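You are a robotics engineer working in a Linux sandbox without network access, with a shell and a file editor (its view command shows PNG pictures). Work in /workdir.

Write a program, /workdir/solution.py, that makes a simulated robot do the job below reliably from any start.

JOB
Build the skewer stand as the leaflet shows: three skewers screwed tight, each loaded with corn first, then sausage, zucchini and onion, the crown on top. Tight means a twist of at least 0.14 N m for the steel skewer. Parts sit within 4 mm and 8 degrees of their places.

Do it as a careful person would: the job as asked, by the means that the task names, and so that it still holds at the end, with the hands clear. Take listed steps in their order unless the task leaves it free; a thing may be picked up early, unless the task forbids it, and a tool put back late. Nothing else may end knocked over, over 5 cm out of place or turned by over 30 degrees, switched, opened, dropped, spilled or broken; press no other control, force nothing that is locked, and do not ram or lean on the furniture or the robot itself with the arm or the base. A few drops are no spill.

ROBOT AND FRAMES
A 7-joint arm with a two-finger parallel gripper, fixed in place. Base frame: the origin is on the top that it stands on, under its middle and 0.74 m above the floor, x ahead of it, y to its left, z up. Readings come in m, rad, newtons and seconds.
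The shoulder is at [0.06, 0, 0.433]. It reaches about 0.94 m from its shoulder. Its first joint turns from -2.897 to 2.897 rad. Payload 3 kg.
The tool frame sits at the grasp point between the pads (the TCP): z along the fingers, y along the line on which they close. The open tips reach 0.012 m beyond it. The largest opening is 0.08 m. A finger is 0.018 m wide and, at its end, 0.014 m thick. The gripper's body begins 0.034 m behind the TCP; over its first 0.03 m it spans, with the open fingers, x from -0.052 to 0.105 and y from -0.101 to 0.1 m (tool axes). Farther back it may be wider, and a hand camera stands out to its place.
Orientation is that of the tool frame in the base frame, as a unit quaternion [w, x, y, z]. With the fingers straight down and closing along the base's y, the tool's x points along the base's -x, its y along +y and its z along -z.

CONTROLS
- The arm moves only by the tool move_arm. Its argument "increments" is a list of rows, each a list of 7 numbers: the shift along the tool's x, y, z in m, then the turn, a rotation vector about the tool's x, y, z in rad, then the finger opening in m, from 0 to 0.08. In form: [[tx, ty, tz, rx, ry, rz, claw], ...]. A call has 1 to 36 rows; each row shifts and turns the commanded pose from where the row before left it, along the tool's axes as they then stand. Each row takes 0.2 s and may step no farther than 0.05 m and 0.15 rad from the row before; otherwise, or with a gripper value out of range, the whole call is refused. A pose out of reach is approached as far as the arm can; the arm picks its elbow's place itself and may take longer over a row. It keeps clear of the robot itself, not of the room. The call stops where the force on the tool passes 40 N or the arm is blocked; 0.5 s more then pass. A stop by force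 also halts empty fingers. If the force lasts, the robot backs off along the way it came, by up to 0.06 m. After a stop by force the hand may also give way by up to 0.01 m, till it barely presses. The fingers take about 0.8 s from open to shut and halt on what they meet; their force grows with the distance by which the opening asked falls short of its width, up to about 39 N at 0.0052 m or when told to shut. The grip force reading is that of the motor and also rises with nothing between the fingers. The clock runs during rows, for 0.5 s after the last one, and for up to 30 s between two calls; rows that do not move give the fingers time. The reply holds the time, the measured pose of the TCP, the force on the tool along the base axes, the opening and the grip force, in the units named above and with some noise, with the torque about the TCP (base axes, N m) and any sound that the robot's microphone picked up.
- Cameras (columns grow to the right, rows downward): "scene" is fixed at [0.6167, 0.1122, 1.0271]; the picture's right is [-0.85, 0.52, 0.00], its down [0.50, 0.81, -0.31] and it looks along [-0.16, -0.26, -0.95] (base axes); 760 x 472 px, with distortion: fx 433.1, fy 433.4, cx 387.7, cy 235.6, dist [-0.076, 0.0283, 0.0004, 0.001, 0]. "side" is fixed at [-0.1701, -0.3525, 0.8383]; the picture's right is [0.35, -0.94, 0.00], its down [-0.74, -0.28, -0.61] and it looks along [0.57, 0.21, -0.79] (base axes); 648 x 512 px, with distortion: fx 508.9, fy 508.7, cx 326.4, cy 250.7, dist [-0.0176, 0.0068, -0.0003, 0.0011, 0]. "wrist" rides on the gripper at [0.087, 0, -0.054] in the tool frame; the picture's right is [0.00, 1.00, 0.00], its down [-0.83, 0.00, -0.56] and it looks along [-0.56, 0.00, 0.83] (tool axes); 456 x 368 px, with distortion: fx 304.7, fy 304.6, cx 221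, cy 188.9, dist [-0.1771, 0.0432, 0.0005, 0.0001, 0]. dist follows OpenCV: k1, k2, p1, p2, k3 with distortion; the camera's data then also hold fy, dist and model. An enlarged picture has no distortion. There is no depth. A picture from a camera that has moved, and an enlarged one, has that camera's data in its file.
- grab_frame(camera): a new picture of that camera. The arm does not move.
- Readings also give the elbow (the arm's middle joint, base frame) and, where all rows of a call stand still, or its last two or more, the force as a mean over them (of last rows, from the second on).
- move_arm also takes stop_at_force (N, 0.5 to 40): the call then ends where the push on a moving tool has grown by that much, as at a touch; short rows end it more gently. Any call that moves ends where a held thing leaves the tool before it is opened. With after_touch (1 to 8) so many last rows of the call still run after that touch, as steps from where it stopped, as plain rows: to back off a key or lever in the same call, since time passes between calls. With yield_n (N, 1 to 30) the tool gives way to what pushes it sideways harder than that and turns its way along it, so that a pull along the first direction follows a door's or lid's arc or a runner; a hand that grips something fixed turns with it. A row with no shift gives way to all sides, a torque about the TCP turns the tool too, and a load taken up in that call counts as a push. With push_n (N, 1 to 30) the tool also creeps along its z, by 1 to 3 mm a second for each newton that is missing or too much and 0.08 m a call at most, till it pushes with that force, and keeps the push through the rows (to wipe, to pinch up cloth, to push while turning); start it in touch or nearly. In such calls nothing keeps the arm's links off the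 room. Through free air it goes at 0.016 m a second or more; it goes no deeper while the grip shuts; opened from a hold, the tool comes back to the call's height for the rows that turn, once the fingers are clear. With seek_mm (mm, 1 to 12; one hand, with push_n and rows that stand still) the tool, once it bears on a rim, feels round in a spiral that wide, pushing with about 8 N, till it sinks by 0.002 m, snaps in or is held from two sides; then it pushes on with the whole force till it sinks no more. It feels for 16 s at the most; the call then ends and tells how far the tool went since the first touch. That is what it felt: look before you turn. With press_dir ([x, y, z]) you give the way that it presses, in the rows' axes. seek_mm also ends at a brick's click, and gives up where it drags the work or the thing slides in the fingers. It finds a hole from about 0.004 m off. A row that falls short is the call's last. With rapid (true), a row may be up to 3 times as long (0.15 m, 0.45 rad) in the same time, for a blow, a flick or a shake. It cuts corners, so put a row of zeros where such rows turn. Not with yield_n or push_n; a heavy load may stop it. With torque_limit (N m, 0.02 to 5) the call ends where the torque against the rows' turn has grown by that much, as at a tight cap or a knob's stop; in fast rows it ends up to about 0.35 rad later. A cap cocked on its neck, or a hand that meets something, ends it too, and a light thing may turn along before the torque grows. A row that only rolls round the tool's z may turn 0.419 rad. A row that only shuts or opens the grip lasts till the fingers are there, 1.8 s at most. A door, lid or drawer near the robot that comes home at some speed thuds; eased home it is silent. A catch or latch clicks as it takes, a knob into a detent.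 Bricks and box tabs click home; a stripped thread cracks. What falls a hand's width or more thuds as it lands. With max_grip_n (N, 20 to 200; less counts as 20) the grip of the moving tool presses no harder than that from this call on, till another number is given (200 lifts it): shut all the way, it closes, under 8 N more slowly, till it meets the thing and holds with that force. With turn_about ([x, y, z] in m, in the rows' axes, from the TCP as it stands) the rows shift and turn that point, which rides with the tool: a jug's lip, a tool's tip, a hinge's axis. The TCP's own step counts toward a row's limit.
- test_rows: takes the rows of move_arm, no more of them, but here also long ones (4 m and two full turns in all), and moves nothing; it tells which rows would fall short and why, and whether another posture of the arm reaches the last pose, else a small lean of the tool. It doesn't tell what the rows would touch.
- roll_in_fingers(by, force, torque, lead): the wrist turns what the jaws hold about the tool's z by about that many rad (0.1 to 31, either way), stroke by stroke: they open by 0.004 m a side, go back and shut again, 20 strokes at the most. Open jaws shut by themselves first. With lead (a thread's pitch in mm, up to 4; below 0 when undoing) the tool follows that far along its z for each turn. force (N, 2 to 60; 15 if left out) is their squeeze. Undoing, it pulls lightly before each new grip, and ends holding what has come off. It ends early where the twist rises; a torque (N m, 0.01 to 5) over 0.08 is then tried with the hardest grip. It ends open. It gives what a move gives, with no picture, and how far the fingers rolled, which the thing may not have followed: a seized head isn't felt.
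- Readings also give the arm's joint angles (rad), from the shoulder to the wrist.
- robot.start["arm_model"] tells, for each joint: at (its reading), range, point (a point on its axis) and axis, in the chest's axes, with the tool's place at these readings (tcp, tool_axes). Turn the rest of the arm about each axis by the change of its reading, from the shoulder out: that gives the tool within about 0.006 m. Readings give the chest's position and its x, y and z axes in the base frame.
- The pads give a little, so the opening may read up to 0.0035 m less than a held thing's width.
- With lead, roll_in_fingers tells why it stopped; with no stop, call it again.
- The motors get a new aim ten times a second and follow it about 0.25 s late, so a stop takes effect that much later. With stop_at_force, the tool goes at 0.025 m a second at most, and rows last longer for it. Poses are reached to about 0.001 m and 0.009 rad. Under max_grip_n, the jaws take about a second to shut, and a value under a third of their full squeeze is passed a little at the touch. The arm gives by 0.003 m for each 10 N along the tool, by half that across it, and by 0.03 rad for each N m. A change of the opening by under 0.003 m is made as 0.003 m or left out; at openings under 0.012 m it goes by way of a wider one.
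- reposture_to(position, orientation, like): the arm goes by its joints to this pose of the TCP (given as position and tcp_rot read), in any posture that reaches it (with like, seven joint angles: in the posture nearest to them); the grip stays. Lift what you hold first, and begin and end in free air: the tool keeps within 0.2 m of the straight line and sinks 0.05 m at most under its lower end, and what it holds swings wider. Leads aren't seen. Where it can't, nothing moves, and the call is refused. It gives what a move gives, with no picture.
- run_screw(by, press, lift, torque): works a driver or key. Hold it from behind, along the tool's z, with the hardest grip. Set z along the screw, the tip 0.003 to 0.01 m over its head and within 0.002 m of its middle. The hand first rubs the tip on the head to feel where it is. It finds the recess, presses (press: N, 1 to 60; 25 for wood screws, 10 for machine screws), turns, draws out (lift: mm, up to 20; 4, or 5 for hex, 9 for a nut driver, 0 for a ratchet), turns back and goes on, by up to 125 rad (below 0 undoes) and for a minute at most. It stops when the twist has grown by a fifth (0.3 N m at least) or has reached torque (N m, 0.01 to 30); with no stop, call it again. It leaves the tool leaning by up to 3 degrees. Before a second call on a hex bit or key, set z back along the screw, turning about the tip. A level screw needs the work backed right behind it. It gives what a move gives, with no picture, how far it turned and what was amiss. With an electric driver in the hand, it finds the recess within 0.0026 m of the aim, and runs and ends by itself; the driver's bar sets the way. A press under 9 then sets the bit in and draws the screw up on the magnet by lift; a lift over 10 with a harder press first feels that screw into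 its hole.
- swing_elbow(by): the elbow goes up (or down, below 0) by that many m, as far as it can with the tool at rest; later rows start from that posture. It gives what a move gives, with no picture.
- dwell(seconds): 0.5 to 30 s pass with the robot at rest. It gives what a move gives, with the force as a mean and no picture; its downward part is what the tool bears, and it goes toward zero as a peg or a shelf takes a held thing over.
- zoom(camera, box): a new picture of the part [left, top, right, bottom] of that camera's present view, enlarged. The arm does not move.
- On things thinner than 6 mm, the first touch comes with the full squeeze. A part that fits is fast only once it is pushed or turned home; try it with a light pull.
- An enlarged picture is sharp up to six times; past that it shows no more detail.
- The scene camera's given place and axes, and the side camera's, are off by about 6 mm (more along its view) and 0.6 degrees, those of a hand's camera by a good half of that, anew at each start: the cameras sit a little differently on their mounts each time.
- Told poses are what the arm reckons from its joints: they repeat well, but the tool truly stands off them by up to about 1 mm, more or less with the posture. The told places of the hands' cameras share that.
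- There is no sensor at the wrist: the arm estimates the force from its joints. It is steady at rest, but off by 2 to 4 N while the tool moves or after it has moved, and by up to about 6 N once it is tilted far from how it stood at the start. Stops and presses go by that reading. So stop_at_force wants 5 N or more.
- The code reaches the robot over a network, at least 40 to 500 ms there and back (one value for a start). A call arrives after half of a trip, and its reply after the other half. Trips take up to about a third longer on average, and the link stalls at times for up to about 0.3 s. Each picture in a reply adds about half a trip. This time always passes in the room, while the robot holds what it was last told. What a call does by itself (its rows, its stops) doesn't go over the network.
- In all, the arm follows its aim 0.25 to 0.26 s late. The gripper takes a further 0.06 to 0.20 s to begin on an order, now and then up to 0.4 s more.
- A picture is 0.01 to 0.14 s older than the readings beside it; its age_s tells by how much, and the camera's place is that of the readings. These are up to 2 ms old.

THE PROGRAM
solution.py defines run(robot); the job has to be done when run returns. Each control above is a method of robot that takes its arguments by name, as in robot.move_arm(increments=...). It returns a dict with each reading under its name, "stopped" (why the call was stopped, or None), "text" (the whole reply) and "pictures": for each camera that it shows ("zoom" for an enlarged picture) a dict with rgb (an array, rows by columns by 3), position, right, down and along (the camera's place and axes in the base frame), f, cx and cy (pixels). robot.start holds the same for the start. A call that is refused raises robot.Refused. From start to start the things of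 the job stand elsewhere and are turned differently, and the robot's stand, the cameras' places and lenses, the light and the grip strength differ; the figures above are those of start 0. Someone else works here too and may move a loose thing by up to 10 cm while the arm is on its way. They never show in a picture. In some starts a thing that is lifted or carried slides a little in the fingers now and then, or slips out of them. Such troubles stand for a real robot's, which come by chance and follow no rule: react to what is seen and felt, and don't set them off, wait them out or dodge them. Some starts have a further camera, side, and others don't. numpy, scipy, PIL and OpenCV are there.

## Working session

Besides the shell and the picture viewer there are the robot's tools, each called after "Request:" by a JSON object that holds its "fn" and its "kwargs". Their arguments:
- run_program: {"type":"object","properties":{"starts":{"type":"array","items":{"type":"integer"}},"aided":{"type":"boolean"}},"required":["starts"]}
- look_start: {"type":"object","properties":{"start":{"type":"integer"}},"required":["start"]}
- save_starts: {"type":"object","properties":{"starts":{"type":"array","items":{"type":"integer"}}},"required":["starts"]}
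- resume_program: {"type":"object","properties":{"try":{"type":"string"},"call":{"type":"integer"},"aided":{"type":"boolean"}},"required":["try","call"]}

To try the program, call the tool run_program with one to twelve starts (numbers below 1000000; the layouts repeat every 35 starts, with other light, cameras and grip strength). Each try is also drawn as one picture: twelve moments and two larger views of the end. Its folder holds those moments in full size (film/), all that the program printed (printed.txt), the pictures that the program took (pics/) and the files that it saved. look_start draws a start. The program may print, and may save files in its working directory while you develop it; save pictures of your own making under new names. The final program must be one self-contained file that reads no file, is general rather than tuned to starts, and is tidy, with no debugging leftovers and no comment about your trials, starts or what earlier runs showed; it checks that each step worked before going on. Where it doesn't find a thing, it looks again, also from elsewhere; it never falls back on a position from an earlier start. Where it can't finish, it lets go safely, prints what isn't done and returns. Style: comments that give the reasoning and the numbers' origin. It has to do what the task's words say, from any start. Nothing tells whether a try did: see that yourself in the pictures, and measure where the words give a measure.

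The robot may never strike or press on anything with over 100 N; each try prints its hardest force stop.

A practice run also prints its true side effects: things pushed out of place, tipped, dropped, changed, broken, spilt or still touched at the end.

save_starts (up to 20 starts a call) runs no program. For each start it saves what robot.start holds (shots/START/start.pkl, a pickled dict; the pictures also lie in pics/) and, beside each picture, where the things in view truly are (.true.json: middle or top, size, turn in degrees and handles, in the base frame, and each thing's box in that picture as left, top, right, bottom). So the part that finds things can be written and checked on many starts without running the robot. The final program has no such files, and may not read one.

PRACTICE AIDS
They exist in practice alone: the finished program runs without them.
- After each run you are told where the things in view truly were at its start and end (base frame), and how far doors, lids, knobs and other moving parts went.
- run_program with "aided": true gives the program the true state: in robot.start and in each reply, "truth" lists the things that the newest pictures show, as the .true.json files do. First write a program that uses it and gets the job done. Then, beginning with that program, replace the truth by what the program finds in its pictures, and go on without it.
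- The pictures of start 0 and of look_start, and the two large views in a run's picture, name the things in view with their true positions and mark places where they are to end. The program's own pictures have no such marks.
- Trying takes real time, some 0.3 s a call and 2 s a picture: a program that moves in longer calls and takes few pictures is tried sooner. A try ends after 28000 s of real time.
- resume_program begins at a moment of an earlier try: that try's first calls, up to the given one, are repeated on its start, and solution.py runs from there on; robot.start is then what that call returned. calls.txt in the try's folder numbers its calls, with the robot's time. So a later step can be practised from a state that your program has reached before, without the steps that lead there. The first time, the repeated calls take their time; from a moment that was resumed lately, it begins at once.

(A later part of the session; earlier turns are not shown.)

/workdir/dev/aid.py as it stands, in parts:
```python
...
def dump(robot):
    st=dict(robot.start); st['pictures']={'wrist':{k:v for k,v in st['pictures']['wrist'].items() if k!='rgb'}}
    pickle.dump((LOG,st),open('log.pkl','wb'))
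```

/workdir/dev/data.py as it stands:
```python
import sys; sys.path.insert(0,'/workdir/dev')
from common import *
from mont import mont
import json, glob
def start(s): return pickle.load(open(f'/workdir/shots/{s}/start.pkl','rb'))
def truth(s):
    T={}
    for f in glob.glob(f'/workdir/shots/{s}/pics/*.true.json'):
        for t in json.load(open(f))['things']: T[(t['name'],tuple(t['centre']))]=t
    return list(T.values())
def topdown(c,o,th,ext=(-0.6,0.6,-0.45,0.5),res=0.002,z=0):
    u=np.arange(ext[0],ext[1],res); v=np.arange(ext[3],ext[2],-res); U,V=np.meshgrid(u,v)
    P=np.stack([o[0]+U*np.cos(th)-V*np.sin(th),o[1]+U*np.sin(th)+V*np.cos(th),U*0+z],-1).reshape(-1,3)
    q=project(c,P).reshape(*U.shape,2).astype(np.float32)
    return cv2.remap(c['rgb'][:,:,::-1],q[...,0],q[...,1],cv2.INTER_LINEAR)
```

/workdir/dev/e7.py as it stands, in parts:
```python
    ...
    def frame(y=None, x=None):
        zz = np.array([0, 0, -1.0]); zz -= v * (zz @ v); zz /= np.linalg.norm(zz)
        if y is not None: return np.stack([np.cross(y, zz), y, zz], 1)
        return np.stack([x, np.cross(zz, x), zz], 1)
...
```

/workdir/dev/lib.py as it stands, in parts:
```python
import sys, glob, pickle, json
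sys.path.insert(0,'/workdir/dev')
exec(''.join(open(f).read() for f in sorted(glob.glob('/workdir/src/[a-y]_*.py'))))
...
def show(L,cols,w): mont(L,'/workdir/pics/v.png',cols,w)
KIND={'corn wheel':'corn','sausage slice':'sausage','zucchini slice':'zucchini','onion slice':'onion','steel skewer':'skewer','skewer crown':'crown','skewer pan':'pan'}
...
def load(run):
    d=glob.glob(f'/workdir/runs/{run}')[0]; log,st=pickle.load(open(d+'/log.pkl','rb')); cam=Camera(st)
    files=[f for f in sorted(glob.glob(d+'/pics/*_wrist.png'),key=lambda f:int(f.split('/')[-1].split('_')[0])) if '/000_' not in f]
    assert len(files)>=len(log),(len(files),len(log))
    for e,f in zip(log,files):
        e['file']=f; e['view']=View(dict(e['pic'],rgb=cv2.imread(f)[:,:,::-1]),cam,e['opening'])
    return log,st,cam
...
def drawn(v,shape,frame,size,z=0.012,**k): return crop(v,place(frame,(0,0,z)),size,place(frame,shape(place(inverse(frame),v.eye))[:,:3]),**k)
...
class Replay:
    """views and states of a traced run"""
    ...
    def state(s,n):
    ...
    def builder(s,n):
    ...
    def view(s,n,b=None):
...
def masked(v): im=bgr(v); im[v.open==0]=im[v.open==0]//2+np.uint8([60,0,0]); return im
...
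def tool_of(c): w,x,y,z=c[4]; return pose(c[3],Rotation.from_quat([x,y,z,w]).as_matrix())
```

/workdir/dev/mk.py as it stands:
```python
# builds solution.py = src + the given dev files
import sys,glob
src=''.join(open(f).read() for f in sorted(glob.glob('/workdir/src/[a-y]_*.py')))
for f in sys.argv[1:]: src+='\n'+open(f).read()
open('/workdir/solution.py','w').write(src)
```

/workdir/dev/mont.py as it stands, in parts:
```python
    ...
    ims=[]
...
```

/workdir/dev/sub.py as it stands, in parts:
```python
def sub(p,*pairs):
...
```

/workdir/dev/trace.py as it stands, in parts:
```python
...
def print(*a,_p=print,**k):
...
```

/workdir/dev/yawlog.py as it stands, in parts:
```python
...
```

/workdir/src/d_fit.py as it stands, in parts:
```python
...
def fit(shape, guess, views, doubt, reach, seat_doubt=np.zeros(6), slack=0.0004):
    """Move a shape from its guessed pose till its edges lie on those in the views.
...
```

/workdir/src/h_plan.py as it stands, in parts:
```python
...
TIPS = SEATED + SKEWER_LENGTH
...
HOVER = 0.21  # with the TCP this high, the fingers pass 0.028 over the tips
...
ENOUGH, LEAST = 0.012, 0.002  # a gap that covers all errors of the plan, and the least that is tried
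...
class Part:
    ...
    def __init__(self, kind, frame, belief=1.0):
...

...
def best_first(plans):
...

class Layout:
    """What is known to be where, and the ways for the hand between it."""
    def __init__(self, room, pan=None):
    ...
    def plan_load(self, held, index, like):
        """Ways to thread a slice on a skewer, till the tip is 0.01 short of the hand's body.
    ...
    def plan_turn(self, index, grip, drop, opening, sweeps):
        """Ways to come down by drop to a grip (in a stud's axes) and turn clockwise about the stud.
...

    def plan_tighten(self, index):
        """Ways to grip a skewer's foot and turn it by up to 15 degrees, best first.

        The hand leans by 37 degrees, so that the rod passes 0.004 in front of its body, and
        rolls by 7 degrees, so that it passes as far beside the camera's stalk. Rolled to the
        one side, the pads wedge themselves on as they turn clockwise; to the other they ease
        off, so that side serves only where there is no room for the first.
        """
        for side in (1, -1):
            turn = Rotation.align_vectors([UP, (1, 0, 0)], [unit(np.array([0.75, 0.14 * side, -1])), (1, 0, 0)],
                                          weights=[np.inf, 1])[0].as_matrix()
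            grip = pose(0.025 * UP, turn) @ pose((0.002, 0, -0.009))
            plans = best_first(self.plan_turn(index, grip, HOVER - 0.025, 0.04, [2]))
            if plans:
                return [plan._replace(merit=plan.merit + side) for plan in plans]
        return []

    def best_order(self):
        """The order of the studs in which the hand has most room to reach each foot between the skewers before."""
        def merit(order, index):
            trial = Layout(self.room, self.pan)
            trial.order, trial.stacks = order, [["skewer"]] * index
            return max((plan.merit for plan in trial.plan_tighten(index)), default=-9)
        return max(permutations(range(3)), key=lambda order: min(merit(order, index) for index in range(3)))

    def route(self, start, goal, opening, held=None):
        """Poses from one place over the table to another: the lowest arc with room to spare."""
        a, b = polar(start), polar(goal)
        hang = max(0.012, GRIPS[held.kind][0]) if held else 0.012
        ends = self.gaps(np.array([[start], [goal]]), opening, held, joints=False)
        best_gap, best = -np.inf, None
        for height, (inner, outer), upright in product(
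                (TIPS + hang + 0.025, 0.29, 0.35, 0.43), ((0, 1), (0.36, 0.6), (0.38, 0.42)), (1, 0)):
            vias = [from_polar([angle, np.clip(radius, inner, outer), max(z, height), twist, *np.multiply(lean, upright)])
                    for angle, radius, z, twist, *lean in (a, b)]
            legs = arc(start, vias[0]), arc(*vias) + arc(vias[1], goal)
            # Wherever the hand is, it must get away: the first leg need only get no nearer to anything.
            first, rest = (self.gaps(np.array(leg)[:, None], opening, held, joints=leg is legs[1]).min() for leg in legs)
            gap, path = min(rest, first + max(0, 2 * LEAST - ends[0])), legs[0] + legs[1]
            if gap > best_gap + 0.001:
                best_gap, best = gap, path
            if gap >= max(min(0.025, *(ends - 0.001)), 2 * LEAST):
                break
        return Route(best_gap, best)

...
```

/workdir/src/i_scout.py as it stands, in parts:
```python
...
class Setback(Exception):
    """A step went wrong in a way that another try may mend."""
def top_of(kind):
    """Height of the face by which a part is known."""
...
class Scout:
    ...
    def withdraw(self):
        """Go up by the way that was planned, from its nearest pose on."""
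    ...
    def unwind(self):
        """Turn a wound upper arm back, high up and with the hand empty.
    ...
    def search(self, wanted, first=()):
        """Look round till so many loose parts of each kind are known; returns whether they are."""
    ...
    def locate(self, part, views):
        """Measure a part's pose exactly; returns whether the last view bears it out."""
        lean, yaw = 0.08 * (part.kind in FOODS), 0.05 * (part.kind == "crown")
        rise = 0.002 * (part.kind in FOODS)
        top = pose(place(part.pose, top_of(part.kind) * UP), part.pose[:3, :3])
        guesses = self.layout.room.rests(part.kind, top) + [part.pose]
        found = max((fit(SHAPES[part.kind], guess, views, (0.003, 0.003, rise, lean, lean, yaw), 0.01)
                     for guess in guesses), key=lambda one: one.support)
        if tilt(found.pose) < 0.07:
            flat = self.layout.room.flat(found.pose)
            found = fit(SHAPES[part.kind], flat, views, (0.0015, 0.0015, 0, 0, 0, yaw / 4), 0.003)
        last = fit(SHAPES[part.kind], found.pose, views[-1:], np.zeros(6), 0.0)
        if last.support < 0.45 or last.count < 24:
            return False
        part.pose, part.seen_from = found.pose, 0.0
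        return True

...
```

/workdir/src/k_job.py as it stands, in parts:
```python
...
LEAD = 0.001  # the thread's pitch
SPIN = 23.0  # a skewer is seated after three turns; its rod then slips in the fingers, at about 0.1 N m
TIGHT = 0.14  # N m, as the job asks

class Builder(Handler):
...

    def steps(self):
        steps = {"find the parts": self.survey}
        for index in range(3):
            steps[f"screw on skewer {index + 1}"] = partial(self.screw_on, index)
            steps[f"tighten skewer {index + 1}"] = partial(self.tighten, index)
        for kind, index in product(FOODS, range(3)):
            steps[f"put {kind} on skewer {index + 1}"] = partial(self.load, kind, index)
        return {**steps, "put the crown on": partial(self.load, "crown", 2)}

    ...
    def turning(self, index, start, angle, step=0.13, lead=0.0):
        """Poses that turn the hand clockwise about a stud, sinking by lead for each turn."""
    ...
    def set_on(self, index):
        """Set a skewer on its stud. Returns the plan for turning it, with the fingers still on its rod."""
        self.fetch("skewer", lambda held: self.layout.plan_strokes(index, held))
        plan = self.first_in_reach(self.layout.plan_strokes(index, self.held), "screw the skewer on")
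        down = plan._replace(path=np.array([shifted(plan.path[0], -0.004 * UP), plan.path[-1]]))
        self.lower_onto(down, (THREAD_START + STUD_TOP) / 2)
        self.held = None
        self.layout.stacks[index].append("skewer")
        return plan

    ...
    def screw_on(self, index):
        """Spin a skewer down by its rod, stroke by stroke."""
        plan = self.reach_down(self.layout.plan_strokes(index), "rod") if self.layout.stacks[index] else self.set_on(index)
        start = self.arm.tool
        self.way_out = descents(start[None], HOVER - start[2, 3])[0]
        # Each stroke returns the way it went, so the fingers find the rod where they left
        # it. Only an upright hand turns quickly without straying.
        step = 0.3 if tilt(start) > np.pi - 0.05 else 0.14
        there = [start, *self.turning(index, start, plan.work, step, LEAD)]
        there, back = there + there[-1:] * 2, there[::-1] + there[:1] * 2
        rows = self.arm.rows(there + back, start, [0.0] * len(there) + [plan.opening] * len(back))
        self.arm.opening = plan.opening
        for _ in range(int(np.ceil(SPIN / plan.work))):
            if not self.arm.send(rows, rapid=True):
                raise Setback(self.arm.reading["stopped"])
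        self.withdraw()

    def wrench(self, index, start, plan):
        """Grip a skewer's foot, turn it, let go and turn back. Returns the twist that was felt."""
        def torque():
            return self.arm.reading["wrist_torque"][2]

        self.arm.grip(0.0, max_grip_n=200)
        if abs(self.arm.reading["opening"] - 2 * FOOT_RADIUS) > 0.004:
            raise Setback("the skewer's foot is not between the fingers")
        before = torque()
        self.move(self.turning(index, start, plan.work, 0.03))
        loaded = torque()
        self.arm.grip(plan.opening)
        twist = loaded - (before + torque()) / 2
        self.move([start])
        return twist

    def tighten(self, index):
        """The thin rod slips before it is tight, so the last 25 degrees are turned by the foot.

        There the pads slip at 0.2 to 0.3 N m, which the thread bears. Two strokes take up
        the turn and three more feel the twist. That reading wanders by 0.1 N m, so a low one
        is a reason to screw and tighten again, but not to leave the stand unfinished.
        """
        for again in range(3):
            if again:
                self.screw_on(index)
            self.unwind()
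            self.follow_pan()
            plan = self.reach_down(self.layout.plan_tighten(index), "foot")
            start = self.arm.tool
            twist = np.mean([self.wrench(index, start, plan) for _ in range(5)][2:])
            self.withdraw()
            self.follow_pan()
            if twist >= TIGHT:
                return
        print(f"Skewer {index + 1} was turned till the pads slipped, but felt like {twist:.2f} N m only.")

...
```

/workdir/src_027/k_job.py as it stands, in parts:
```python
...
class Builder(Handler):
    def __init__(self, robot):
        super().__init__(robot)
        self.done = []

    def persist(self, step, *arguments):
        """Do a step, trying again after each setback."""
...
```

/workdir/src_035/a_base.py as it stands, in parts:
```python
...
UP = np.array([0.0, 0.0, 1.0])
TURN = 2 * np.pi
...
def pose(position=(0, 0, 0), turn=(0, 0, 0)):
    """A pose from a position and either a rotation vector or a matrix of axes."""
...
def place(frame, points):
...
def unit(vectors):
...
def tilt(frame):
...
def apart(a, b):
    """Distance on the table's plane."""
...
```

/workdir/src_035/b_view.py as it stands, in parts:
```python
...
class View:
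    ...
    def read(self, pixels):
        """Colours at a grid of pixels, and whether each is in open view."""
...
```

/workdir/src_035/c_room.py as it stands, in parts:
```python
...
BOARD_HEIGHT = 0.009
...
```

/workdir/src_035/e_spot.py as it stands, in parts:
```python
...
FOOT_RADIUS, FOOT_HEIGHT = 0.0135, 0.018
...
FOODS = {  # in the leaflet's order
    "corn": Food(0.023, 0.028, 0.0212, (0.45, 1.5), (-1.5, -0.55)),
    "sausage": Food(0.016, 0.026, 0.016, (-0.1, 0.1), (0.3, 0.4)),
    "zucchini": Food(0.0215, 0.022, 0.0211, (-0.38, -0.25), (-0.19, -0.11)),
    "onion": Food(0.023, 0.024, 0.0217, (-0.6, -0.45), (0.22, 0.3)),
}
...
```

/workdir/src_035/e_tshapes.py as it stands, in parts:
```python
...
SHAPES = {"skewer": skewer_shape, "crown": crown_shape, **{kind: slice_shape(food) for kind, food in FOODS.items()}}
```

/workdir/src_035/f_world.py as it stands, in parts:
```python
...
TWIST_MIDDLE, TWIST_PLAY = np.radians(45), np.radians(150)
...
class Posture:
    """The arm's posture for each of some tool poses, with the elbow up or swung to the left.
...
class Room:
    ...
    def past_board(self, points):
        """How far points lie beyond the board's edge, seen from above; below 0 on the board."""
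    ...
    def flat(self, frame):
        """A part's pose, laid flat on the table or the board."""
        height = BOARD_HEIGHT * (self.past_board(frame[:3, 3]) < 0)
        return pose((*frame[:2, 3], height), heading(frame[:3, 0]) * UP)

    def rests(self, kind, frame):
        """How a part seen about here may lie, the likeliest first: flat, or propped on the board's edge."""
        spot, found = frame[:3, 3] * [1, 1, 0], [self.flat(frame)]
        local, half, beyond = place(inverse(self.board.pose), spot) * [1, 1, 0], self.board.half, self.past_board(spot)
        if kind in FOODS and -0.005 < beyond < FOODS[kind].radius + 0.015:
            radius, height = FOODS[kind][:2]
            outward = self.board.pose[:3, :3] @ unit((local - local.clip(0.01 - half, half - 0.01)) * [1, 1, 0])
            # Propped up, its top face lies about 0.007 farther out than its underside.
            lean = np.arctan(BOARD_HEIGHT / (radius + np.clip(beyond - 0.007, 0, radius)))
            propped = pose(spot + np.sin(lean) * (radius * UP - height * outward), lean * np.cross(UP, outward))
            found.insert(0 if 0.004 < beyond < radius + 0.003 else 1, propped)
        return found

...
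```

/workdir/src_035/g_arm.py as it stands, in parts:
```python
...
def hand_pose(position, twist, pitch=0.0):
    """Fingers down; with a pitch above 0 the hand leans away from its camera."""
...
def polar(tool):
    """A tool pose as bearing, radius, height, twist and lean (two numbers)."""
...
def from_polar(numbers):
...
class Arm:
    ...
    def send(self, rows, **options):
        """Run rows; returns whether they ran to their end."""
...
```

```bash
cd /workdir/dev; cat > /tmp/ed.py <<'EOF'
import sys; sys.path.insert(0,'/workdir/dev')
from sub import sub
sub('src/h_plan.py',
('    def plan_tighten(self, index):','    def route(self'),
'''    def plan_tighten(self, index):
        """Ways to grip a skewer's foot with the fingertips and turn it by up to 15 degrees, best first.

        The hand leans by 37 degrees, so that the rod passes 0.007 in front of its body, and
        rolls by 6 degrees, so that it passes 0.003 beside the camera's stalk. Rolled to the
        one side, the pads wedge themselves on as they turn clockwise. To the other they ease
        off, so that side serves only where there is no room for the first.
        """
        found = []
        for side, cost in ((1, 0), (-1, 2 * ENOUGH)):
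            rod = unit(np.array([0.75, 0.13 * side, -1]))
            turn = Rotation.align_vectors([UP, (1, 0, 0)], [rod, (1, 0, 0)], weights=[np.inf, 1])[0].as_matrix()
            grip = pose(0.025 * UP, turn) @ pose((0, 0, -0.0105))
            found += [plan._replace(merit=plan.merit - cost)
                      for plan in self.plan_turn(index, grip, HOVER - 0.025, 0.04, [2])]
        return best_first(found)

    def best_order(self):
        """The order of the studs in which the hand best reaches each foot between the skewers before."""
        def merit(order, index):
            trial = Layout(self.room, self.pan)
            trial.order, trial.stacks = order, [["skewer"]] * index
            return max((plan.merit for plan in trial.plan_tighten(index)), default=-1)

        return max(permutations(range(3)), key=lambda order: min(merit(order, index) for index in range(3)))

''',
'''        for height, (inner, outer), upright in product(
                (TIPS + hang + 0.025, 0.29, 0.35, 0.43), ((0, 1), (0.36, 0.6), (0.38, 0.42)), (1, 0)):
            vias = [from_polar([angle, np.clip(radius, inner, outer), max(z, height), twist, *np.multiply(lean, upright)])
                    for angle, radius, z, twist, *lean in (a, b)]
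''','''        for height, (inner, outer), (most_twist, most_lean) in product(
                (TIPS + hang + 0.025, 0.29, 0.35, 0.43), ((0, 1), (0.36, 0.6), (0.38, 0.42)),
                ((np.pi, np.pi), (TWIST_PLAY - 0.2, 0))):
            low = (-np.pi, inner, height, TWIST_MIDDLE - most_twist, -most_lean, -most_lean)
            high = (np.pi, outer, 1, TWIST_MIDDLE + most_twist, most_lean, most_lean)
            vias = [from_polar(polar(end).clip(low, high)) for end in (start, goal)]
''',
'''        a, b = polar(start), polar(goal)
        hang =''','''        hang =''')
sub('src/f_world.py',
'''        """A part's pose, laid flat on the table or the board."""
        height = BOARD_HEIGHT * (self.past_board(frame[:3, 3]) < 0)''',
'''        """A part's pose, laid flat on the board or, at least half a foot's radius from it, on the table."""
        height = BOARD_HEIGHT * (self.past_board(frame[:3, 3]) < FOOT_RADIUS / 2)''')
sub('src/k_job.py',
'''SPIN = 23.0  # a skewer is seated after three turns; its rod then slips in the fingers, at about 0.1 N m
''','''# A skewer is seated after three turns, and it follows the fingers to within 4 %. Much more
# would do harm: a seated rod rolls between the pads and drags the pan along.
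SPIN = 3.18 * TURN
''',
'''    def steps(self):''','''    def __init__(self, robot):
        super().__init__(robot)
        self.to_spin = 0.0  # how far the newest skewer has yet to be turned by its rod

    def steps(self):''',
'''        self.held = None
        self.layout.stacks[index].append("skewer")''','''        self.held, self.to_spin = None, SPIN
        self.layout.stacks[index].append("skewer")''',
('        # Each stroke returns the way it went','    def wrench('),
'''        strokes = max(1, int(np.ceil(self.to_spin / plan.work)))
        angle = self.to_spin / strokes
        # Each stroke returns the way it went, so the fingers find the rod where they left
        # it. Only an upright hand turns quickly without straying.
        step = 0.3 if tilt(start) > np.pi - 0.05 else 0.14
        there = [start, *self.turning(index, start, angle, step, LEAD)]
        there, back = there + there[-1:] * 2, there[::-1] + there[:1] * 2
        rows = self.arm.rows(there + back, start, [0.0] * len(there) + [plan.opening] * len(back))
        self.arm.opening = plan.opening
        for _ in range(strokes):
            if not self.arm.send(rows, rapid=True):
                raise Setback(self.arm.reading["stopped"])
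            self.to_spin -= angle
        self.withdraw()

''',
'''        is a reason to screw and tighten again, but not to leave the stand unfinished.
        """
        for again in range(3):
            if again:
                self.screw_on(index)
            self.unwind()''','''        is a reason to tighten again, but not to leave the stand unfinished.
        """
        twist = TIGHT
        for _ in range(3):
            if twist < TIGHT / 3:  # it hardly resists, so it may not be down yet
                self.to_spin = SPIN / 2
                self.screw_on(index)
            self.unwind()''')
EOF
python3 /tmp/ed.py; cat > t71.py <<'EOF'
from lib import *
R=Replay('043_start1'); b=R.builder(398); L=b.layout
c=[c for c in R.calls if c[3]][-1]; start=tool_of(c)
print('route',L.route(start,hand_pose(L.pan[:3,3]+HOVER*UP,2.9),0.05).gap)
for ns in ((362,364),(395,397)):
    b=R.builder(ns[0]); part=min(b.layout.loose,key=lambda p:apart(p.spot,(0.561,-0.463))); V=[R.view(n,b) for n in ns]
    for k in (1,2): print(b.locate(part,V[:k]),part.spot,np.degrees(tilt(part.pose)))
R=Replay('043_start15'); b=R.builder(378); V=[R.view(n,b) for n in (378,380)]; part=min(b.layout.loose,key=lambda p:apart(p.spot,(0.276,0.036)))
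out=[]
for k in (1,2):
    f=fit(SHAPES['sausage'],part.pose,V[:k],(0.003,0.003,0.002,0.08,0.08,0),0.01); print(f.pose[:3,3],tilt(f.pose),f.support,f.count)
    out+=[masked(V[k-1]),drawn(V[k-1],SHAPES['sausage'],f.pose,0.09)]
show(out,2,600)
b=R.builder(537); print(b.held.pose, tilt(b.held.pose))
c=[c for c in R.calls if c[3] and c[0]<=538][-1]
P=b.layout.plan_load(b.held,0,tool_of(c)); print([(round(p.gap,4),round(p.merit,4),polar(p.path[0]).round(2),Posture(p.path).span.round(3), b.layout.route(tool_of(c),p.path[-1],0.046,b.held).gap) for p in P])
print([(c[0],c[2]) for c in R.calls if 533<=c[0]<546])
EOF
OMP_NUM_THREADS=1 python3 t71.py
```

```text
route 0.028309695128222057
True [ 0.5612 -0.4639  0.009 ] 0.0
True [ 0.561  -0.4634  0.009 ] 0.0
True [ 0.5599 -0.4631  0.009 ] 8.537736462515939e-07
True [ 0.5473 -0.4632  0.0071] 27.76639478508078
[ 0.2754  0.0375 -0.    ] 0.028114633467931967 0.6511627906976745 86
[ 0.2753  0.0372 -0.0013] 0.024131695779632777 0.5864197530864198 162
[[-0.6029  0.7848  0.1436 -0.0019]
 [ 0.793   0.6092 -0.      0.    ]
 [-0.0875  0.1139 -0.9896  0.0166]
 [ 0.      0.      0.      1.    ]] 2.9975016865663155
[]
[(533, 'grab_frame'), (534, 'move_arm'), (535, 'move_arm'), (536, 'grab_frame'), (537, 'move_arm'), (538, 'move_arm'), (539, 'move_arm'), (540, 'grab_frame'), (541, 'move_arm'), (542, 'move_arm'), (543, 'move_arm'), (544, 'grab_frame'), (545, 'move_arm')]
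```

View /workdir/pics/v.png

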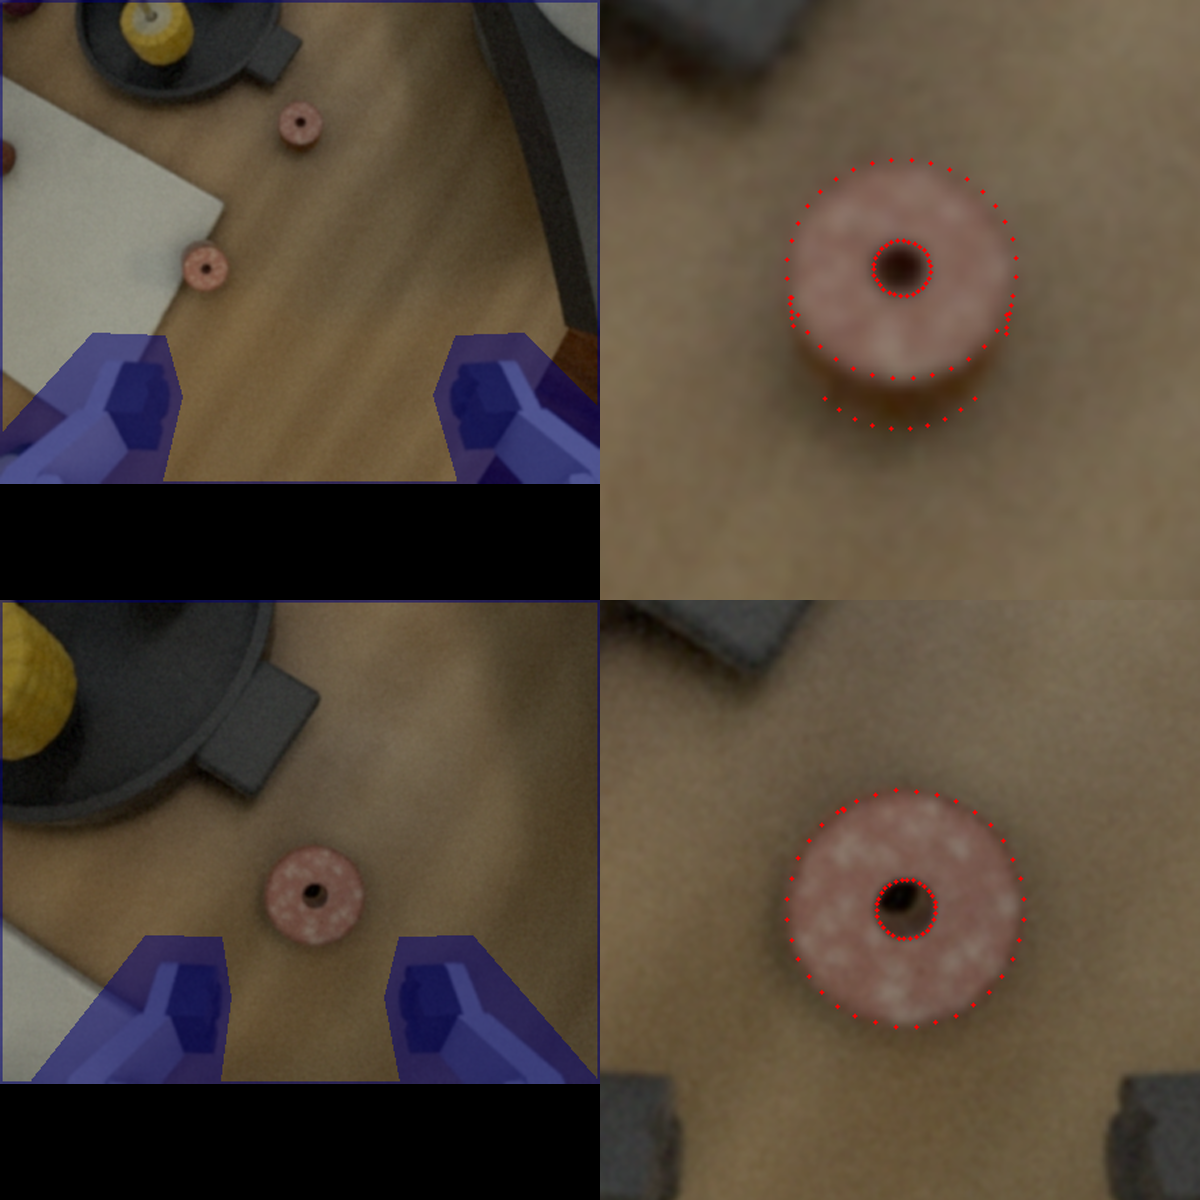

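```bash
cd /workdir/dev; ls ../runs | awk -F_ '{print $1}' | uniq -c | tail -25 | tr '\n' ' '; cat > t72.py <<'EOF'
# benchmark of locate: collect the cases
from lib import *
import re,sys
cases=[]
for d in sorted(sum((glob.glob(f'/workdir/runs/{k}_*') for k in ('027','028','029','036','043')),[])):
    run=d.split('/')[-1]
    try: R=Replay(run)
    except Exception as e: print(run,e); continue
    if not R.calls or len(R.views[0])<3: continue
    T=open(R.dir+'/trace.txt').read()
    for m in re.finditer(r'(\d+)/\d+   locate 2 (\w+) (\w+) \[(.*?)\]',T):
        n,kind,p=int(m[1]),m[2],np.array(m[4].split(),float)
        ns=[v[0] for v in R.views if v[0]<=n][-2:]
        st=R.state(n); C={c[0]:c for c in R.calls}
        tr=[t for k in range(n-6,n+1) if k in C and C[k][10] for t in C[k][10] if KIND.get(t['name'])==kind and apart(t['centre'],p)<0.025]
        moved=not [t for t in C[n][10] or [] if KIND.get(t['name'])==kind and apart(t['centre'],p)<0.025]
        cases.append((run,n,ns,kind,p,m[3],None if moved or not tr else tr[-1]))
pickle.dump(cases,open('loc.pkl','wb')); print(len(cases),sum(c[6] is None for c in cases),sum(c[5]=='False' for c in cases))
for c in cases:
    if c[5]=='False' or c[6] is None: print(c[:2],c[3:6],c[6] and c[6]['centre'])
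EOF
OMP_NUM_THREADS=1 python3 t72.py
```

```text
      1 021       8 022       4 023       1 024       1 025       1 026       8 027       1 028       8 029       1 030       1 031       1 032       1 033       1 034       1 035       8 036       1 037       1 038       1 039       1 040       1 041       1 042       8 043       1 044       1 045 028_start5 [Errno 2] No such file or directory: '/workdir/runs/028_start5/states.pkl'
548 43 13
('027_start11', 64) ('skewer', array([ 0.097, -0.385,  0.   ]), 'True') None
('027_start14', 63) ('skewer', array([0.368, 0.095, 0.   ]), 'True') None
('027_start19', 229) ('skewer', array([ 0.392, -0.244,  0.   ]), 'True') None
('027_start2', 213) ('skewer', array([ 0.203, -0.17 ,  0.   ]), 'True') None
('027_start24', 232) ('skewer', array([-0.008, -0.217,  0.   ]), 'True') None
('027_start26', 206) ('skewer', array([ 0.173, -0.403,  0.   ]), 'True') None
('027_start26', 363) ('sausage', array([ 0.781, -0.088,  0.   ]), 'False') None
('027_start29', 133) ('skewer', array([-0.02 , -0.346,  0.   ]), 'True') None
('027_start5', 64) ('skewer', array([ 0.236, -0.132,  0.   ]), 'True') None
('029_start1', 212) ('skewer', array([-0.076, -0.459,  0.   ]), 'True') None
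('029_start1', 240) ('skewer', array([-0.089, -0.39 ,  0.   ]), 'True') None
('029_start12', 177) ('skewer', array([ 0.144, -0.437,  0.   ]), 'True') None
('029_start12', 378) ('sausage', array([ 0.735, -0.496,  0.   ]), 'False') [0.735, -0.496, 0.013]
('029_start13', 242) ('skewer', array([-0.017, -0.446,  0.   ]), 'True') None
('029_start14', 67) ('skewer', array([0.368, 0.096, 0.   ]), 'True') None
('029_start14', 413) ('sausage', array([0.253, 0.718, 0.005]), 'False') None
('029_start5', 67) ('skewer', array([ 0.236, -0.132,  0.   ]), 'True') None
('029_start5', 458) ('zucchini', array([0.526, 0.323, 0.009]), 'False') None
('029_start6', 175) ('skewer', array([-0.02 , -0.484,  0.   ]), 'True') None
('029_start9', 124) ('skewer', array([ 0.051, -0.415,  0.   ]), 'True') None
('029_start9', 153) ('skewer', array([ 0.42, -0.09,  0.  ]), 'True') None
('036_start16', 136) ('skewer', array([0.416, 0.049, 0.   ]), 'True') None
('036_start16', 385) ('zucchini', array([0.16 , 0.388, 0.   ]), 'False') None
('036_start17', 64) ('skewer', array([ 0.233, -0.201,  0.   ]), 'True') None
('036_start18', 85) ('skewer', array([-0.036, -0.385,  0.   ]), 'True') None
('036_start18', 577) ('crown', array([ 0.122, -0.282,  0.   ]), 'False') None
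('036_start18', 591) ('crown', array([ 0.122, -0.282,  0.   ]), 'False') None
('036_start20', 65) ('skewer', array([ 0.001, -0.361,  0.   ]), 'True') None
('036_start20', 310) ('sausage', array([ 0.254, -0.137,  0.   ]), 'False') None
('036_start21', 128) ('skewer', array([ 0.119, -0.444,  0.   ]), 'True') None
('036_start22', 64) ('skewer', array([ 0.308, -0.275,  0.   ]), 'True') None
('036_start23', 70) ('skewer', array([-0.014, -0.242,  0.   ]), 'True') None
('036_start25', 64) ('skewer', array([ 0.32 , -0.001,  0.   ]), 'True') None
('036_start25', 296) ('corn', array([0.225, 0.554, 0.009]), 'False') None
('043_start1', 204) ('skewer', array([-0.076, -0.459,  0.   ]), 'True') None
('043_start1', 364) ('sausage', array([ 0.564, -0.465,  0.   ]), 'False') [0.561, -0.463, 0.022]
('043_start15', 239) ('skewer', array([ 0.262, -0.379,  0.   ]), 'True') None
('043_start15', 380) ('sausage', array([0.278, 0.037, 0.   ]), 'False') [0.276, 0.036, 0.013]
('043_start22', 63) ('skewer', array([ 0.308, -0.275,  0.   ]), 'True') None
('043_start27', 64) ('skewer', array([ 0.342, -0.266,  0.   ]), 'True') None
('043_start28', 135) ('skewer', array([-0.055, -0.366,  0.   ]), 'True') None
('043_start30', 145) ('skewer', array([ 0.016, -0.305,  0.   ]), 'True') None
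('043_start30', 427) ('zucchini', array([ 0.551, -0.256,  0.009]), 'False') None
('043_start31', 134) ('skewer', array([ 0.005, -0.418,  0.   ]), 'True') None
('043_start31', 457) ('sausage', array([ 0.725, -0.519,  0.   ]), 'False') None
('043_start32', 203) ('skewer', array([ 0.009, -0.518,  0.   ]), 'True') None
```

```bash
cd /workdir/dev; cat > t73.py <<'EOF'
from lib import *
import sys
cases=pickle.load(open('loc.pkl','rb')); out=[]; R=None
for run,n,ns,kind,p,res,t in cases[int(sys.argv[1])::2]:
    if R is None or not R.dir.endswith(run): R=Replay(run)
    b=R.builder(n); V=[R.view(k,b) for k in ns]
    b0=R.builder(ns[0]); part=min((q for q in b.layout.loose if q.kind==kind),key=lambda q:apart(q.spot,p))
    lean, yaw = 0.08 * (part.kind in FOODS), 0.05 * (part.kind == "crown"); rise = 0.002 * (part.kind in FOODS)
    top = pose(place(part.pose, top_of(part.kind) * UP), part.pose[:3, :3])
    H=[]
    for guess in b.layout.room.rests(part.kind, top) + [part.pose]:
        found=fit(SHAPES[part.kind], guess, V, (0.003, 0.003, rise, lean, lean, yaw), 0.01); s0=found.support; tl=tilt(found.pose)
        if tilt(found.pose) < 0.07: found = fit(SHAPES[part.kind], b.layout.room.flat(found.pose), V, (0.0015, 0.0015, 0, 0, 0, yaw / 4), 0.003)
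        last = fit(SHAPES[part.kind], found.pose, V[-1:], np.zeros(6), 0.0)
        mid=place(found.pose,(0.0105,0,0.017) if kind=='crown' else (0,0,(FOODS[kind].height if kind in FOODS else 0.156)/2))
        H.append(dict(g=np.degrees(tilt(guess)),s0=s0,t0=np.degrees(tl),s1=found.support,t=np.degrees(tilt(found.pose)),last=last.support,count=last.count,err=t and np.linalg.norm(mid-t['centre'])*1e3,beyond=b.layout.room.past_board(top[:3,3])))
    out.append((run,n,kind,res,t and t['tilt'],H))
pickle.dump(out,open(f'/tmp/loc{sys.argv[1]}.pkl','wb'))
EOF
export OMP_NUM_THREADS=1; time (python3 t73.py 0 & python3 t73.py 1; wait); cat > t74.py <<'EOF'
import pickle,numpy as np
D=sorted(pickle.load(open('/tmp/loc0.pkl','rb'))+pickle.load(open('/tmp/loc1.pkl','rb')),key=lambda d:d[:2])
for kind in 'skewer corn sausage zucchini onion crown'.split():
    L=[max(H,key=lambda h:h['s0']) for r,n,k,res,t,H in D if k==kind and t is not None]
    print(kind,len(L),'last',np.percentile([h['last'] for h in L],[0,2,10,50]).round(2),'err',np.percentile([h['err'] for h in L],[50,90,100]).round(1))
for r,n,k,res,t,H in D:
    best=max(H,key=lambda h:h['s0'])
    if k!='skewer' and (t is None or len(H)>2 or best['last']<0.55 or (k!='crown' and best['err']>2) or best['t']>1):
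        print(r[1:3]+r[9:],n,k[:4],t,'b%.0f'%(H[0]['beyond']*1e3),' | '.join('g%.0f s%.2f t%.0f l%.2f e%s'%(h['g'],h['s0'],h['t0'],h['last'],'?' if h['err'] is None else '%.1f'%h['err']) for h in H))
EOF
python3 t74.py
```

```text
skewer 71 last [0.79 0.83 0.88 0.94] err [0.7 1.1 1.5]
corn 95 last [0.64 0.7  0.73 0.83] err [0.6 1.1 1.7]
sausage 99 last [0.34 0.48 0.6  0.78] err [0.6 1.3 8.4]
zucchini 92 last [0.7  0.71 0.78 0.85] err [0.7 1.1 2.4]
onion 93 last [0.63 0.67 0.71 0.81] err [0.6 1.2 2.3]
crown 55 last [0.47 0.48 0.52 0.7 ] err [18.2 19.2 19.6]
2711 352 corn 0 b35 g0 s0.80 t0 l0.86 e0.4 | g11 s0.81 t2 l0.86 e0.4 | g0 s0.80 t0 l0.86 e0.4
2711 569 onio 18 b13 g17 s0.88 t19 l0.84 e0.9 | g0 s0.43 t12 l0.47 e5.8 | g19 s0.88 t19 l0.84 e0.9
2714 382 saus 25 b17 g19 s0.76 t26 l0.80 e1.5 | g0 s0.40 t3 l0.27 e9.1 | g25 s0.81 t27 l0.88 e1.4
2719 299 corn 15 b17 g15 s0.86 t15 l0.90 e0.9 | g0 s0.70 t9 l0.72 e2.9 | g16 s0.86 t15 l0.90 e0.9
2719 386 saus 0 b-4 g0 s0.79 t1 l0.83 e0.9 | g29 s0.76 t29 l0.59 e8.0 | g28 s0.70 t26 l0.46 e7.4
2719 392 saus 0 b-3 g0 s0.80 t0 l0.78 e0.8 | g29 s0.54 t25 l0.44 e6.5 | g0 s0.80 t0 l0.78 e0.8
2724 347 corn 17 b15 g16 s0.92 t16 l0.89 e0.5 | g0 s0.71 t13 l0.71 e2.7 | g17 s0.95 t16 l0.94 e0.4
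2724 366 saus 0 b97 g0 s0.60 t1 l0.50 e0.3 | g0 s0.60 t1 l0.50 e0.3
2724 421 saus 22 b16 g20 s0.74 t25 l0.81 e1.8 | g0 s0.44 t7 l0.42 e8.3 | g23 s0.75 t25 l0.81 e1.8
2724 427 saus 22 b16 g19 s0.76 t25 l0.80 e1.8 | g0 s0.37 t7 l0.33 e8.6 | g25 s0.79 t25 l0.81 e1.9
2724 533 onio 0 b24 g13 s0.73 t11 l0.83 e2.3 | g0 s0.76 t2 l0.74 e0.2 | g0 s0.76 t2 l0.74 e0.2
2724 548 onio 0 b24 g13 s0.69 t12 l0.79 e2.7 | g0 s0.76 t2 l0.67 e0.1 | g0 s0.76 t2 l0.67 e0.1
2726 363 saus None b68 g0 s0.41 t2 l0.02 e? | g0 s0.41 t2 l0.02 e?
2726 425 zucc 13 b24 g13 s0.86 t15 l0.87 e1.8 | g0 s0.73 t11 l0.75 e4.4 | g17 s0.87 t15 l0.87 e2.4
2729 498 onio 13 b23 g13 s0.86 t13 l0.87 e1.8 | g0 s0.81 t12 l0.79 e1.1 | g13 s0.84 t13 l0.83 e1.8
275 474 onio 0 b-4 g0 s0.73 t1 l0.70 e1.2 | g21 s0.56 t18 l0.53 e4.2 | g0 s0.73 t1 l0.70 e1.2
275 516 onio 0 b-4 g0 s0.78 t0 l0.74 e0.8 | g21 s0.56 t13 l0.54 e2.9 | g0 s0.78 t0 l0.74 e0.8
291 395 saus 0 b-1 g0 s0.69 t1 l0.78 e0.5 | g29 s0.47 t22 l0.37 e4.0 | g0 s0.69 t1 l0.78 e0.5
291 520 onio 14 b19 g14 s0.80 t15 l0.72 e0.5 | g0 s0.62 t12 l0.57 e2.8 | g15 s0.80 t15 l0.75 e0.6
291 541 crow 0 b357 g0 s0.62 t0 l0.51 e19.2 | g0 s0.62 t0 l0.51 e19.2
291 568 crow 0 b314 g0 s0.62 t0 l0.54 e18.9 | g0 s0.62 t0 l0.54 e18.9
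291 595 crow 0 b313 g0 s0.63 t0 l0.52 e19.2 | g0 s0.63 t0 l0.52 e19.2
291 622 crow 0 b314 g0 s0.58 t0 l0.48 e19.2 | g0 s0.58 t0 l0.48 e19.2
291 649 crow 0 b313 g0 s0.61 t0 l0.47 e19.1 | g0 s0.61 t0 l0.47 e19.1
291 703 crow 0 b315 g0 s0.62 t0 l0.52 e19.4 | g0 s0.62 t0 l0.52 e19.4
291 735 crow 0 b315 g0 s0.63 t0 l0.52 e19.2 | g0 s0.63 t0 l0.52 e19.2
2912 378 saus 0 b73 g0 s0.53 t0 l0.34 e0.6 | g0 s0.53 t0 l0.34 e0.6
2912 393 saus 0 b72 g0 s0.56 t1 l0.49 e0.6 | g0 s0.56 t1 l0.49 e0.6
2913 357 saus 0 b71 g0 s0.65 t2 l0.54 e0.1 | g0 s0.65 t2 l0.54 e0.1
2914 413 saus None b16 g20 s0.37 t24 l0.00 e? | g0 s0.20 t1 l0.02 e? | g24 s0.38 t27 l0.00 e?
295 458 zucc None b-57 g0 s0.39 t1 l0.01 e? | g0 s0.39 t1 l0.01 e?
295 522 onio 0 b-5 g0 s0.74 t1 l0.71 e1.2 | g21 s0.63 t18 l0.53 e4.2 | g0 s0.74 t1 l0.71 e1.2
295 560 onio 0 b-3 g0 s0.73 t0 l0.78 e1.2 | g21 s0.50 t13 l0.47 e2.9 | g0 s0.73 t0 l0.78 e1.2
296 284 saus 0 b27 g0 s0.69 t1 l0.59 e0.9 | g16 s0.49 t10 l0.44 e3.1 | g0 s0.69 t1 l0.59 e0.9
3616 385 zucc None b57 g0 s0.45 t1 l0.02 e? | g0 s0.45 t1 l0.02 e?
3616 521 crow 0 b336 g0 s0.65 t0 l0.52 e19.5 | g0 s0.65 t0 l0.52 e19.5
3617 583 onio 11 b24 g13 s0.76 t13 l0.82 e1.7 | g0 s0.76 t7 l0.74 e1.5 | g15 s0.76 t14 l0.77 e1.9
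3618 440 saus 0 b94 g0 s0.63 t3 l0.51 e0.4 | g0 s0.63 t3 l0.51 e0.4
3618 577 crow None b273 g0 s0.44 t0 l0.01 e? | g0 s0.44 t0 l0.01 e?
3618 591 crow None b273 g0 s0.01 t0 l0.01 e? | g0 s0.01 t0 l0.01 e?
3620 310 saus None b142 g0 s0.37 t1 l0.00 e? | g0 s0.37 t1 l0.00 e?
3621 362 saus 0 b56 g0 s0.61 t1 l0.53 e0.6 | g4 s0.63 t2 l0.51 e0.6
3621 458 onio 21 b13 g17 s0.86 t21 l0.83 e0.6 | g0 s0.30 t6 l0.18 e9.2 | g21 s0.86 t21 l0.84 e0.7
3625 296 corn None b-34 g0 s0.42 t1 l0.00 e? | g0 s0.42 t1 l0.00 e?
431 364 saus 0 b2 g0 s0.70 t2 l0.70 e0.4 | g29 s0.45 t21 l0.44 e3.6 | g0 s0.62 t3 l0.65 e0.5
431 397 saus 0 b-2 g0 s0.67 t0 l0.66 e0.6 | g29 s0.75 t28 l0.72 e8.4 | g0 s0.67 t0 l0.66 e0.6
4315 380 saus 0 b73 g0 s0.56 t2 l0.42 e0.8 | g0 s0.56 t2 l0.42 e0.8
4315 397 saus 24 b15 g20 s0.68 t23 l0.61 e1.2 | g0 s0.62 t3 l0.62 e7.9 | g18 s0.70 t21 l0.68 e1.4
4315 473 zucc 0 b-3 g0 s0.80 t1 l0.73 e0.4 | g23 s0.74 t18 l0.77 e3.7 | g0 s0.80 t1 l0.73 e0.4
4315 615 crow 0 b360 g0 s0.75 t0 l0.54 e18.4 | g0 s0.75 t0 l0.54 e18.4
4322 658 onio 13 b21 g14 s0.87 t14 l0.87 e0.7 | g0 s0.87 t12 l0.87 e1.3 | g14 s0.87 t14 l0.88 e0.7
4327 691 onio 13 b18 g15 s0.84 t13 l0.81 e1.1 | g0 s0.85 t12 l0.82 e2.3 | g14 s0.85 t13 l0.78 e1.2
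4330 427 zucc None b-66 g0 s0.47 t1 l0.05 e? | g0 s0.47 t1 l0.05 e?
4331 457 saus None b62 g0 s0.32 t1 l0.00 e? | g0 s0.32 t1 l0.00 e?
4332 388 saus 24 b14 g22 s0.78 t23 l0.82 e1.0 | g0 s0.64 t9 l0.62 e2.9 | g21 s0.78 t23 l0.79 e1.0
real	1m3.631s
user	2m1.648s
sys	0m0.868s
```

```bash
cd /workdir/dev; cat > /tmp/ed.py <<'EOF'
import sys; sys.path.insert(0,'/workdir/dev')
from sub import sub
sub('src/f_world.py',
'if kind in FOODS and -0.005 < beyond < FOODS[kind].radius + 0.015:','if kind in FOODS and FOOT_RADIUS / 2 < beyond < FOODS[kind].radius + 0.015:',
'found.insert(0 if 0.004 < beyond < radius + 0.003 else 1, propped)','found.insert(0 if beyond < radius + 0.003 else 1, propped)')
sub('src/i_scout.py','if last.support < 0.45 or last.count < 24:','if last.support < 0.33 or last.count < 24:')
EOF
python3 /tmp/ed.py; cd ..; grep -h -c "" runs/0{22,23,27,29,36,43}_*/printed.txt | wc -l; grep "left the tool\|slipped$\|has slid\|between the fingers" runs/0{22,23,27,29,36,43}_*/printed.txt | cut -c6-120; echo; grep -B1 -A2 "! .*left the tool" runs/0{22,23,27,29,36,43}_*/trace.txt | grep -v ">> Try" | cut -c6-170
```

```text
44
022_start3/printed.txt:Trying again: stopped in row 4: the held thing left the tool; the commanded pose is now the 
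022_start4/printed.txt:Trying again: the skewer has slid in the fingers
022_start4/printed.txt:Trying again: stopped in row 6: the held thing left the tool; the commanded pose is now the 
022_start4/printed.txt:Trying again: stopped in row 4: the held thing left the tool; the commanded pose is now the 
022_start8/printed.txt:Trying again: stopped in row 6: the held thing left the tool; the commanded pose is now the 
022_start8/printed.txt:Trying again: the sausage has slid in the fingers
027_start19/printed.txt:Trying again: the crown has slid in the fingers
027_start19/printed.txt:Trying again: the crown has slid in the fingers
027_start2/printed.txt:Trying again: stopped in row 6: the held thing left the tool; the commanded pose is now the 
029_start1/printed.txt:Try 1 to put the crown on failed: the crown has slid in the fingers
029_start1/printed.txt:Try 2 to put the crown on failed: the crown has slid in the fingers
029_start1/printed.txt:Try 3 to put the crown on failed: the crown has slid in the fingers
029_start1/printed.txt:Try 4 to put the crown on failed: the crown has slid in the fingers
029_start1/printed.txt:Try 5 to put the crown on failed: the crown has slid in the fingers
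029_start1/printed.txt:Try 6 to put the crown on failed: the crown has slid in the fingers
029_start1/printed.txt:Try 7 to put the crown on failed: the crown has slid in the fingers
029_start1/printed.txt:Try 8 to put the crown on failed: the crown has slid in the fingers
029_start12/printed.txt:Try 1 to put zucchini on skewer 3 failed: the zucchini has slid in the fingers
029_start14/printed.txt:Try 1 to put corn on skewer 1 failed: stopped in row 6: the held thing left the tool; the c
036_start17/printed.txt:Try 1 to put corn on skewer 3 failed: stopped in row 5: the held thing left the tool; the c
036_start17/printed.txt:Try 1 to put zucchini on skewer 1 failed: the zucchini has slid in the fingers
036_start17/printed.txt:Try 1 to put onion on skewer 3 failed: stopped in row 6: the held thing left the tool; the 
036_start18/printed.txt:Try 1 to screw on skewer 1 failed: stopped in row 4: the held thing left the tool; the comm
043_start15/printed.txt:Try 1 to screw on skewer 1 failed: stopped in row 10: the held thing left the tool; the com
043_start22/printed.txt:Try 1 to put corn on skewer 1 failed: stopped in row 4: the held thing left the tool; the c
043_start30/printed.txt:Try 2 to put zucchini on skewer 1 failed: the zucchini has slid in the fingers

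022_start3/trace.txt-169/383   plan gap 30 lean 0.00 r 0.47 twist -24 q3 -0.83
022_start3/trace.txt:173/388   ! stopped in row 4: the held thing left the tool z 0.1946 F [-0.8, 1.7, 0.7]
022_start3/trace.txt-186/413   follow_pan [0.3 0.1] -0.04 deg true-est [-0.6  0.2 -0. ] tilt 0

022_start4/trace.txt-449/971   plan gap 30 lean 0.00 r 0.62 twist 154 q3 -0.24
022_start4/trace.txt:453/978   ! stopped in row 6: the held thing left the tool z 0.2083 F [1.6, -1.7, -0.9]
022_start4/trace.txt-464/995   follow_pan [ 0.3 -0.5] 0.04 deg true-est [ 0.6 -0.1  0. ] tilt 0

022_start4/trace.txt-513/1074   plan gap 25 lean 0.60 r 0.22 twist -40 q3 -0.23
022_start4/trace.txt:517/1080   ! stopped in row 4: the held thing left the tool z 0.1146 F [0.9, -2.2, -1.3]
022_start4/trace.txt-528/1097   follow_pan [-0.4 -0.5] -0.01 deg true-est [0.6 0.  0. ] tilt 0

022_start8/trace.txt-230/557   plan gap 30 lean 0.00 r 0.51 twist 3 q3 -0.08
022_start8/trace.txt:234/564   ! stopped in row 6: the held thing left the tool heard: thud z 0.2102 F [-0.9, -0.2, 0.3]
022_start8/trace.txt-245/580   follow_pan [-0.1  0.1] -0.14 deg true-est [-0.6 -1.   0. ] tilt 0

027_start2/trace.txt-656/1265   plan gap 30 lean 0.45 r 0.36 twist 20 q3 0.28
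027_start2/trace.txt:660/1271   ! stopped in row 6: the held thing left the tool heard: thud z 0.2098 F [-2.1, -1.1, -1.0]
027_start2/trace.txt-671/1291   follow_pan [-0.1 -0.1] -0.24 deg true-est [-0.3 -0.3  0. ] tilt 0

029_start14/trace.txt-285/717   plan gap 30 lean 0.00 r 0.54 twist 12 q3 -0.12
029_start14/trace.txt:289/726   ! stopped in row 6: the held thing left the tool z 0.1805 F [-0.2, 0.4, 0.2]
029_start14/trace.txt-300/750   follow_pan [-0.3 -0.1] 0.34 deg true-est [ 0.6 -0.   0. ] tilt 0

036_start17/trace.txt-309/628   plan gap 10 lean 0.30 r 0.77 twist 42 q3 -0.11
036_start17/trace.txt:313/633   ! stopped in row 5: the held thing left the tool z 0.1691 F [1.2, 0.1, 0.5]
036_start17/trace.txt-324/652   follow_pan [ 0.1 -0. ] 0.02 deg true-est [ 0.6 -0.8  0. ] tilt 0

036_start17/trace.txt-540/955   plan gap 30 lean 0.45 r 0.81 twist 13 q3 0.20
036_start17/trace.txt:544/961   ! stopped in row 6: the held thing left the tool z 0.1869 F [0.8, -0.4, 2.4]
036_start17/trace.txt-547/971   elbow -0.28 -> -0.15 q3 0.07 [-0.5  0.   0.5]

036_start18/trace.txt-63/91   plan gap 30 lean 0.00 r 0.40 twist 20 q3 -0.07
036_start18/trace.txt:67/96   ! stopped in row 4: the held thing left the tool z 0.1921 F [-2.3, -0.5, -0.4]
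036_start18/trace.txt-80/115   follow_pan [-0.3 -0.1] 0.01 deg true-est [0.3 0.1 0. ] tilt 0

043_start15/trace.txt-73/106   sink off [-0.1 -0.2] -> [-0.6 -0.2] z 0.0171
043_start15/trace.txt:94/220   ! stopped in row 10: the held thing left the tool z 0.1525 F [1.4, 1.6, -2.0]
043_start15/trace.txt-104/233   follow_pan [-13.5   5.8] -3.01 deg true-est [ 0.2 -1.1  0. ] tilt 0

043_start22/trace.txt-423/1087   plan gap 30 lean 0.30 r 0.31 twist -33 q3 -0.13
043_start22/trace.txt:427/1095   ! stopped in row 4: the held thing left the tool z 0.122 F [1.5, -1.8, -1.6]
043_start22/trace.txt-438/1115   follow_pan [0.1 0.2] 0.02 deg true-est [-0.  -0.5  0. ] tilt 0
```

```bash
cd /workdir; cat > dev/tight.sh <<'EOF'
for d in /workdir/runs/$1; do echo "== $(basename $d) $(grep -h GRIP $d/trace.txt | cut -d' ' -f3)"; grep -h "TIGHTEN\|reach foot\|twist -\?0\.[0-9][0-9] \|  yaw" $d/trace.txt | python3 -c "
import sys,re
for l in sys.stdin:
    if 'TIGHTEN' in l: print(l.split()[-1],end='')
    elif 'reach foot' in l: m=re.search(r'gap (\d+) side (\S+) \[\((\S+),',l); y0=None if not m or m[3]=='None' else float(m[3]); print(' ',m and m[2],end=': '); n=0; A=[]; W=[]
    elif 'yaw' in l:
        m=re.search(r'yaw \((\S+),.* F \[(.*)\]',l); y=None if m[1]=='None' else float(m[1])
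        A.append('?' if None in (y,y0) else '%.0f'%((y0-y+180)%360-180)); W.append(float(tw)); n+=1
        if n==5: print(' '.join(A),'felt %.2f'%(sum(W[2:])/3),end=' | ')
    elif re.search(r'  twist',l): tw=l.split()[2]
print()
"; done
EOF
python3 dev/mk.py dev/trace.py dev/yawlog.py; python3 -c "import solution"
```

```text
(no output)
```

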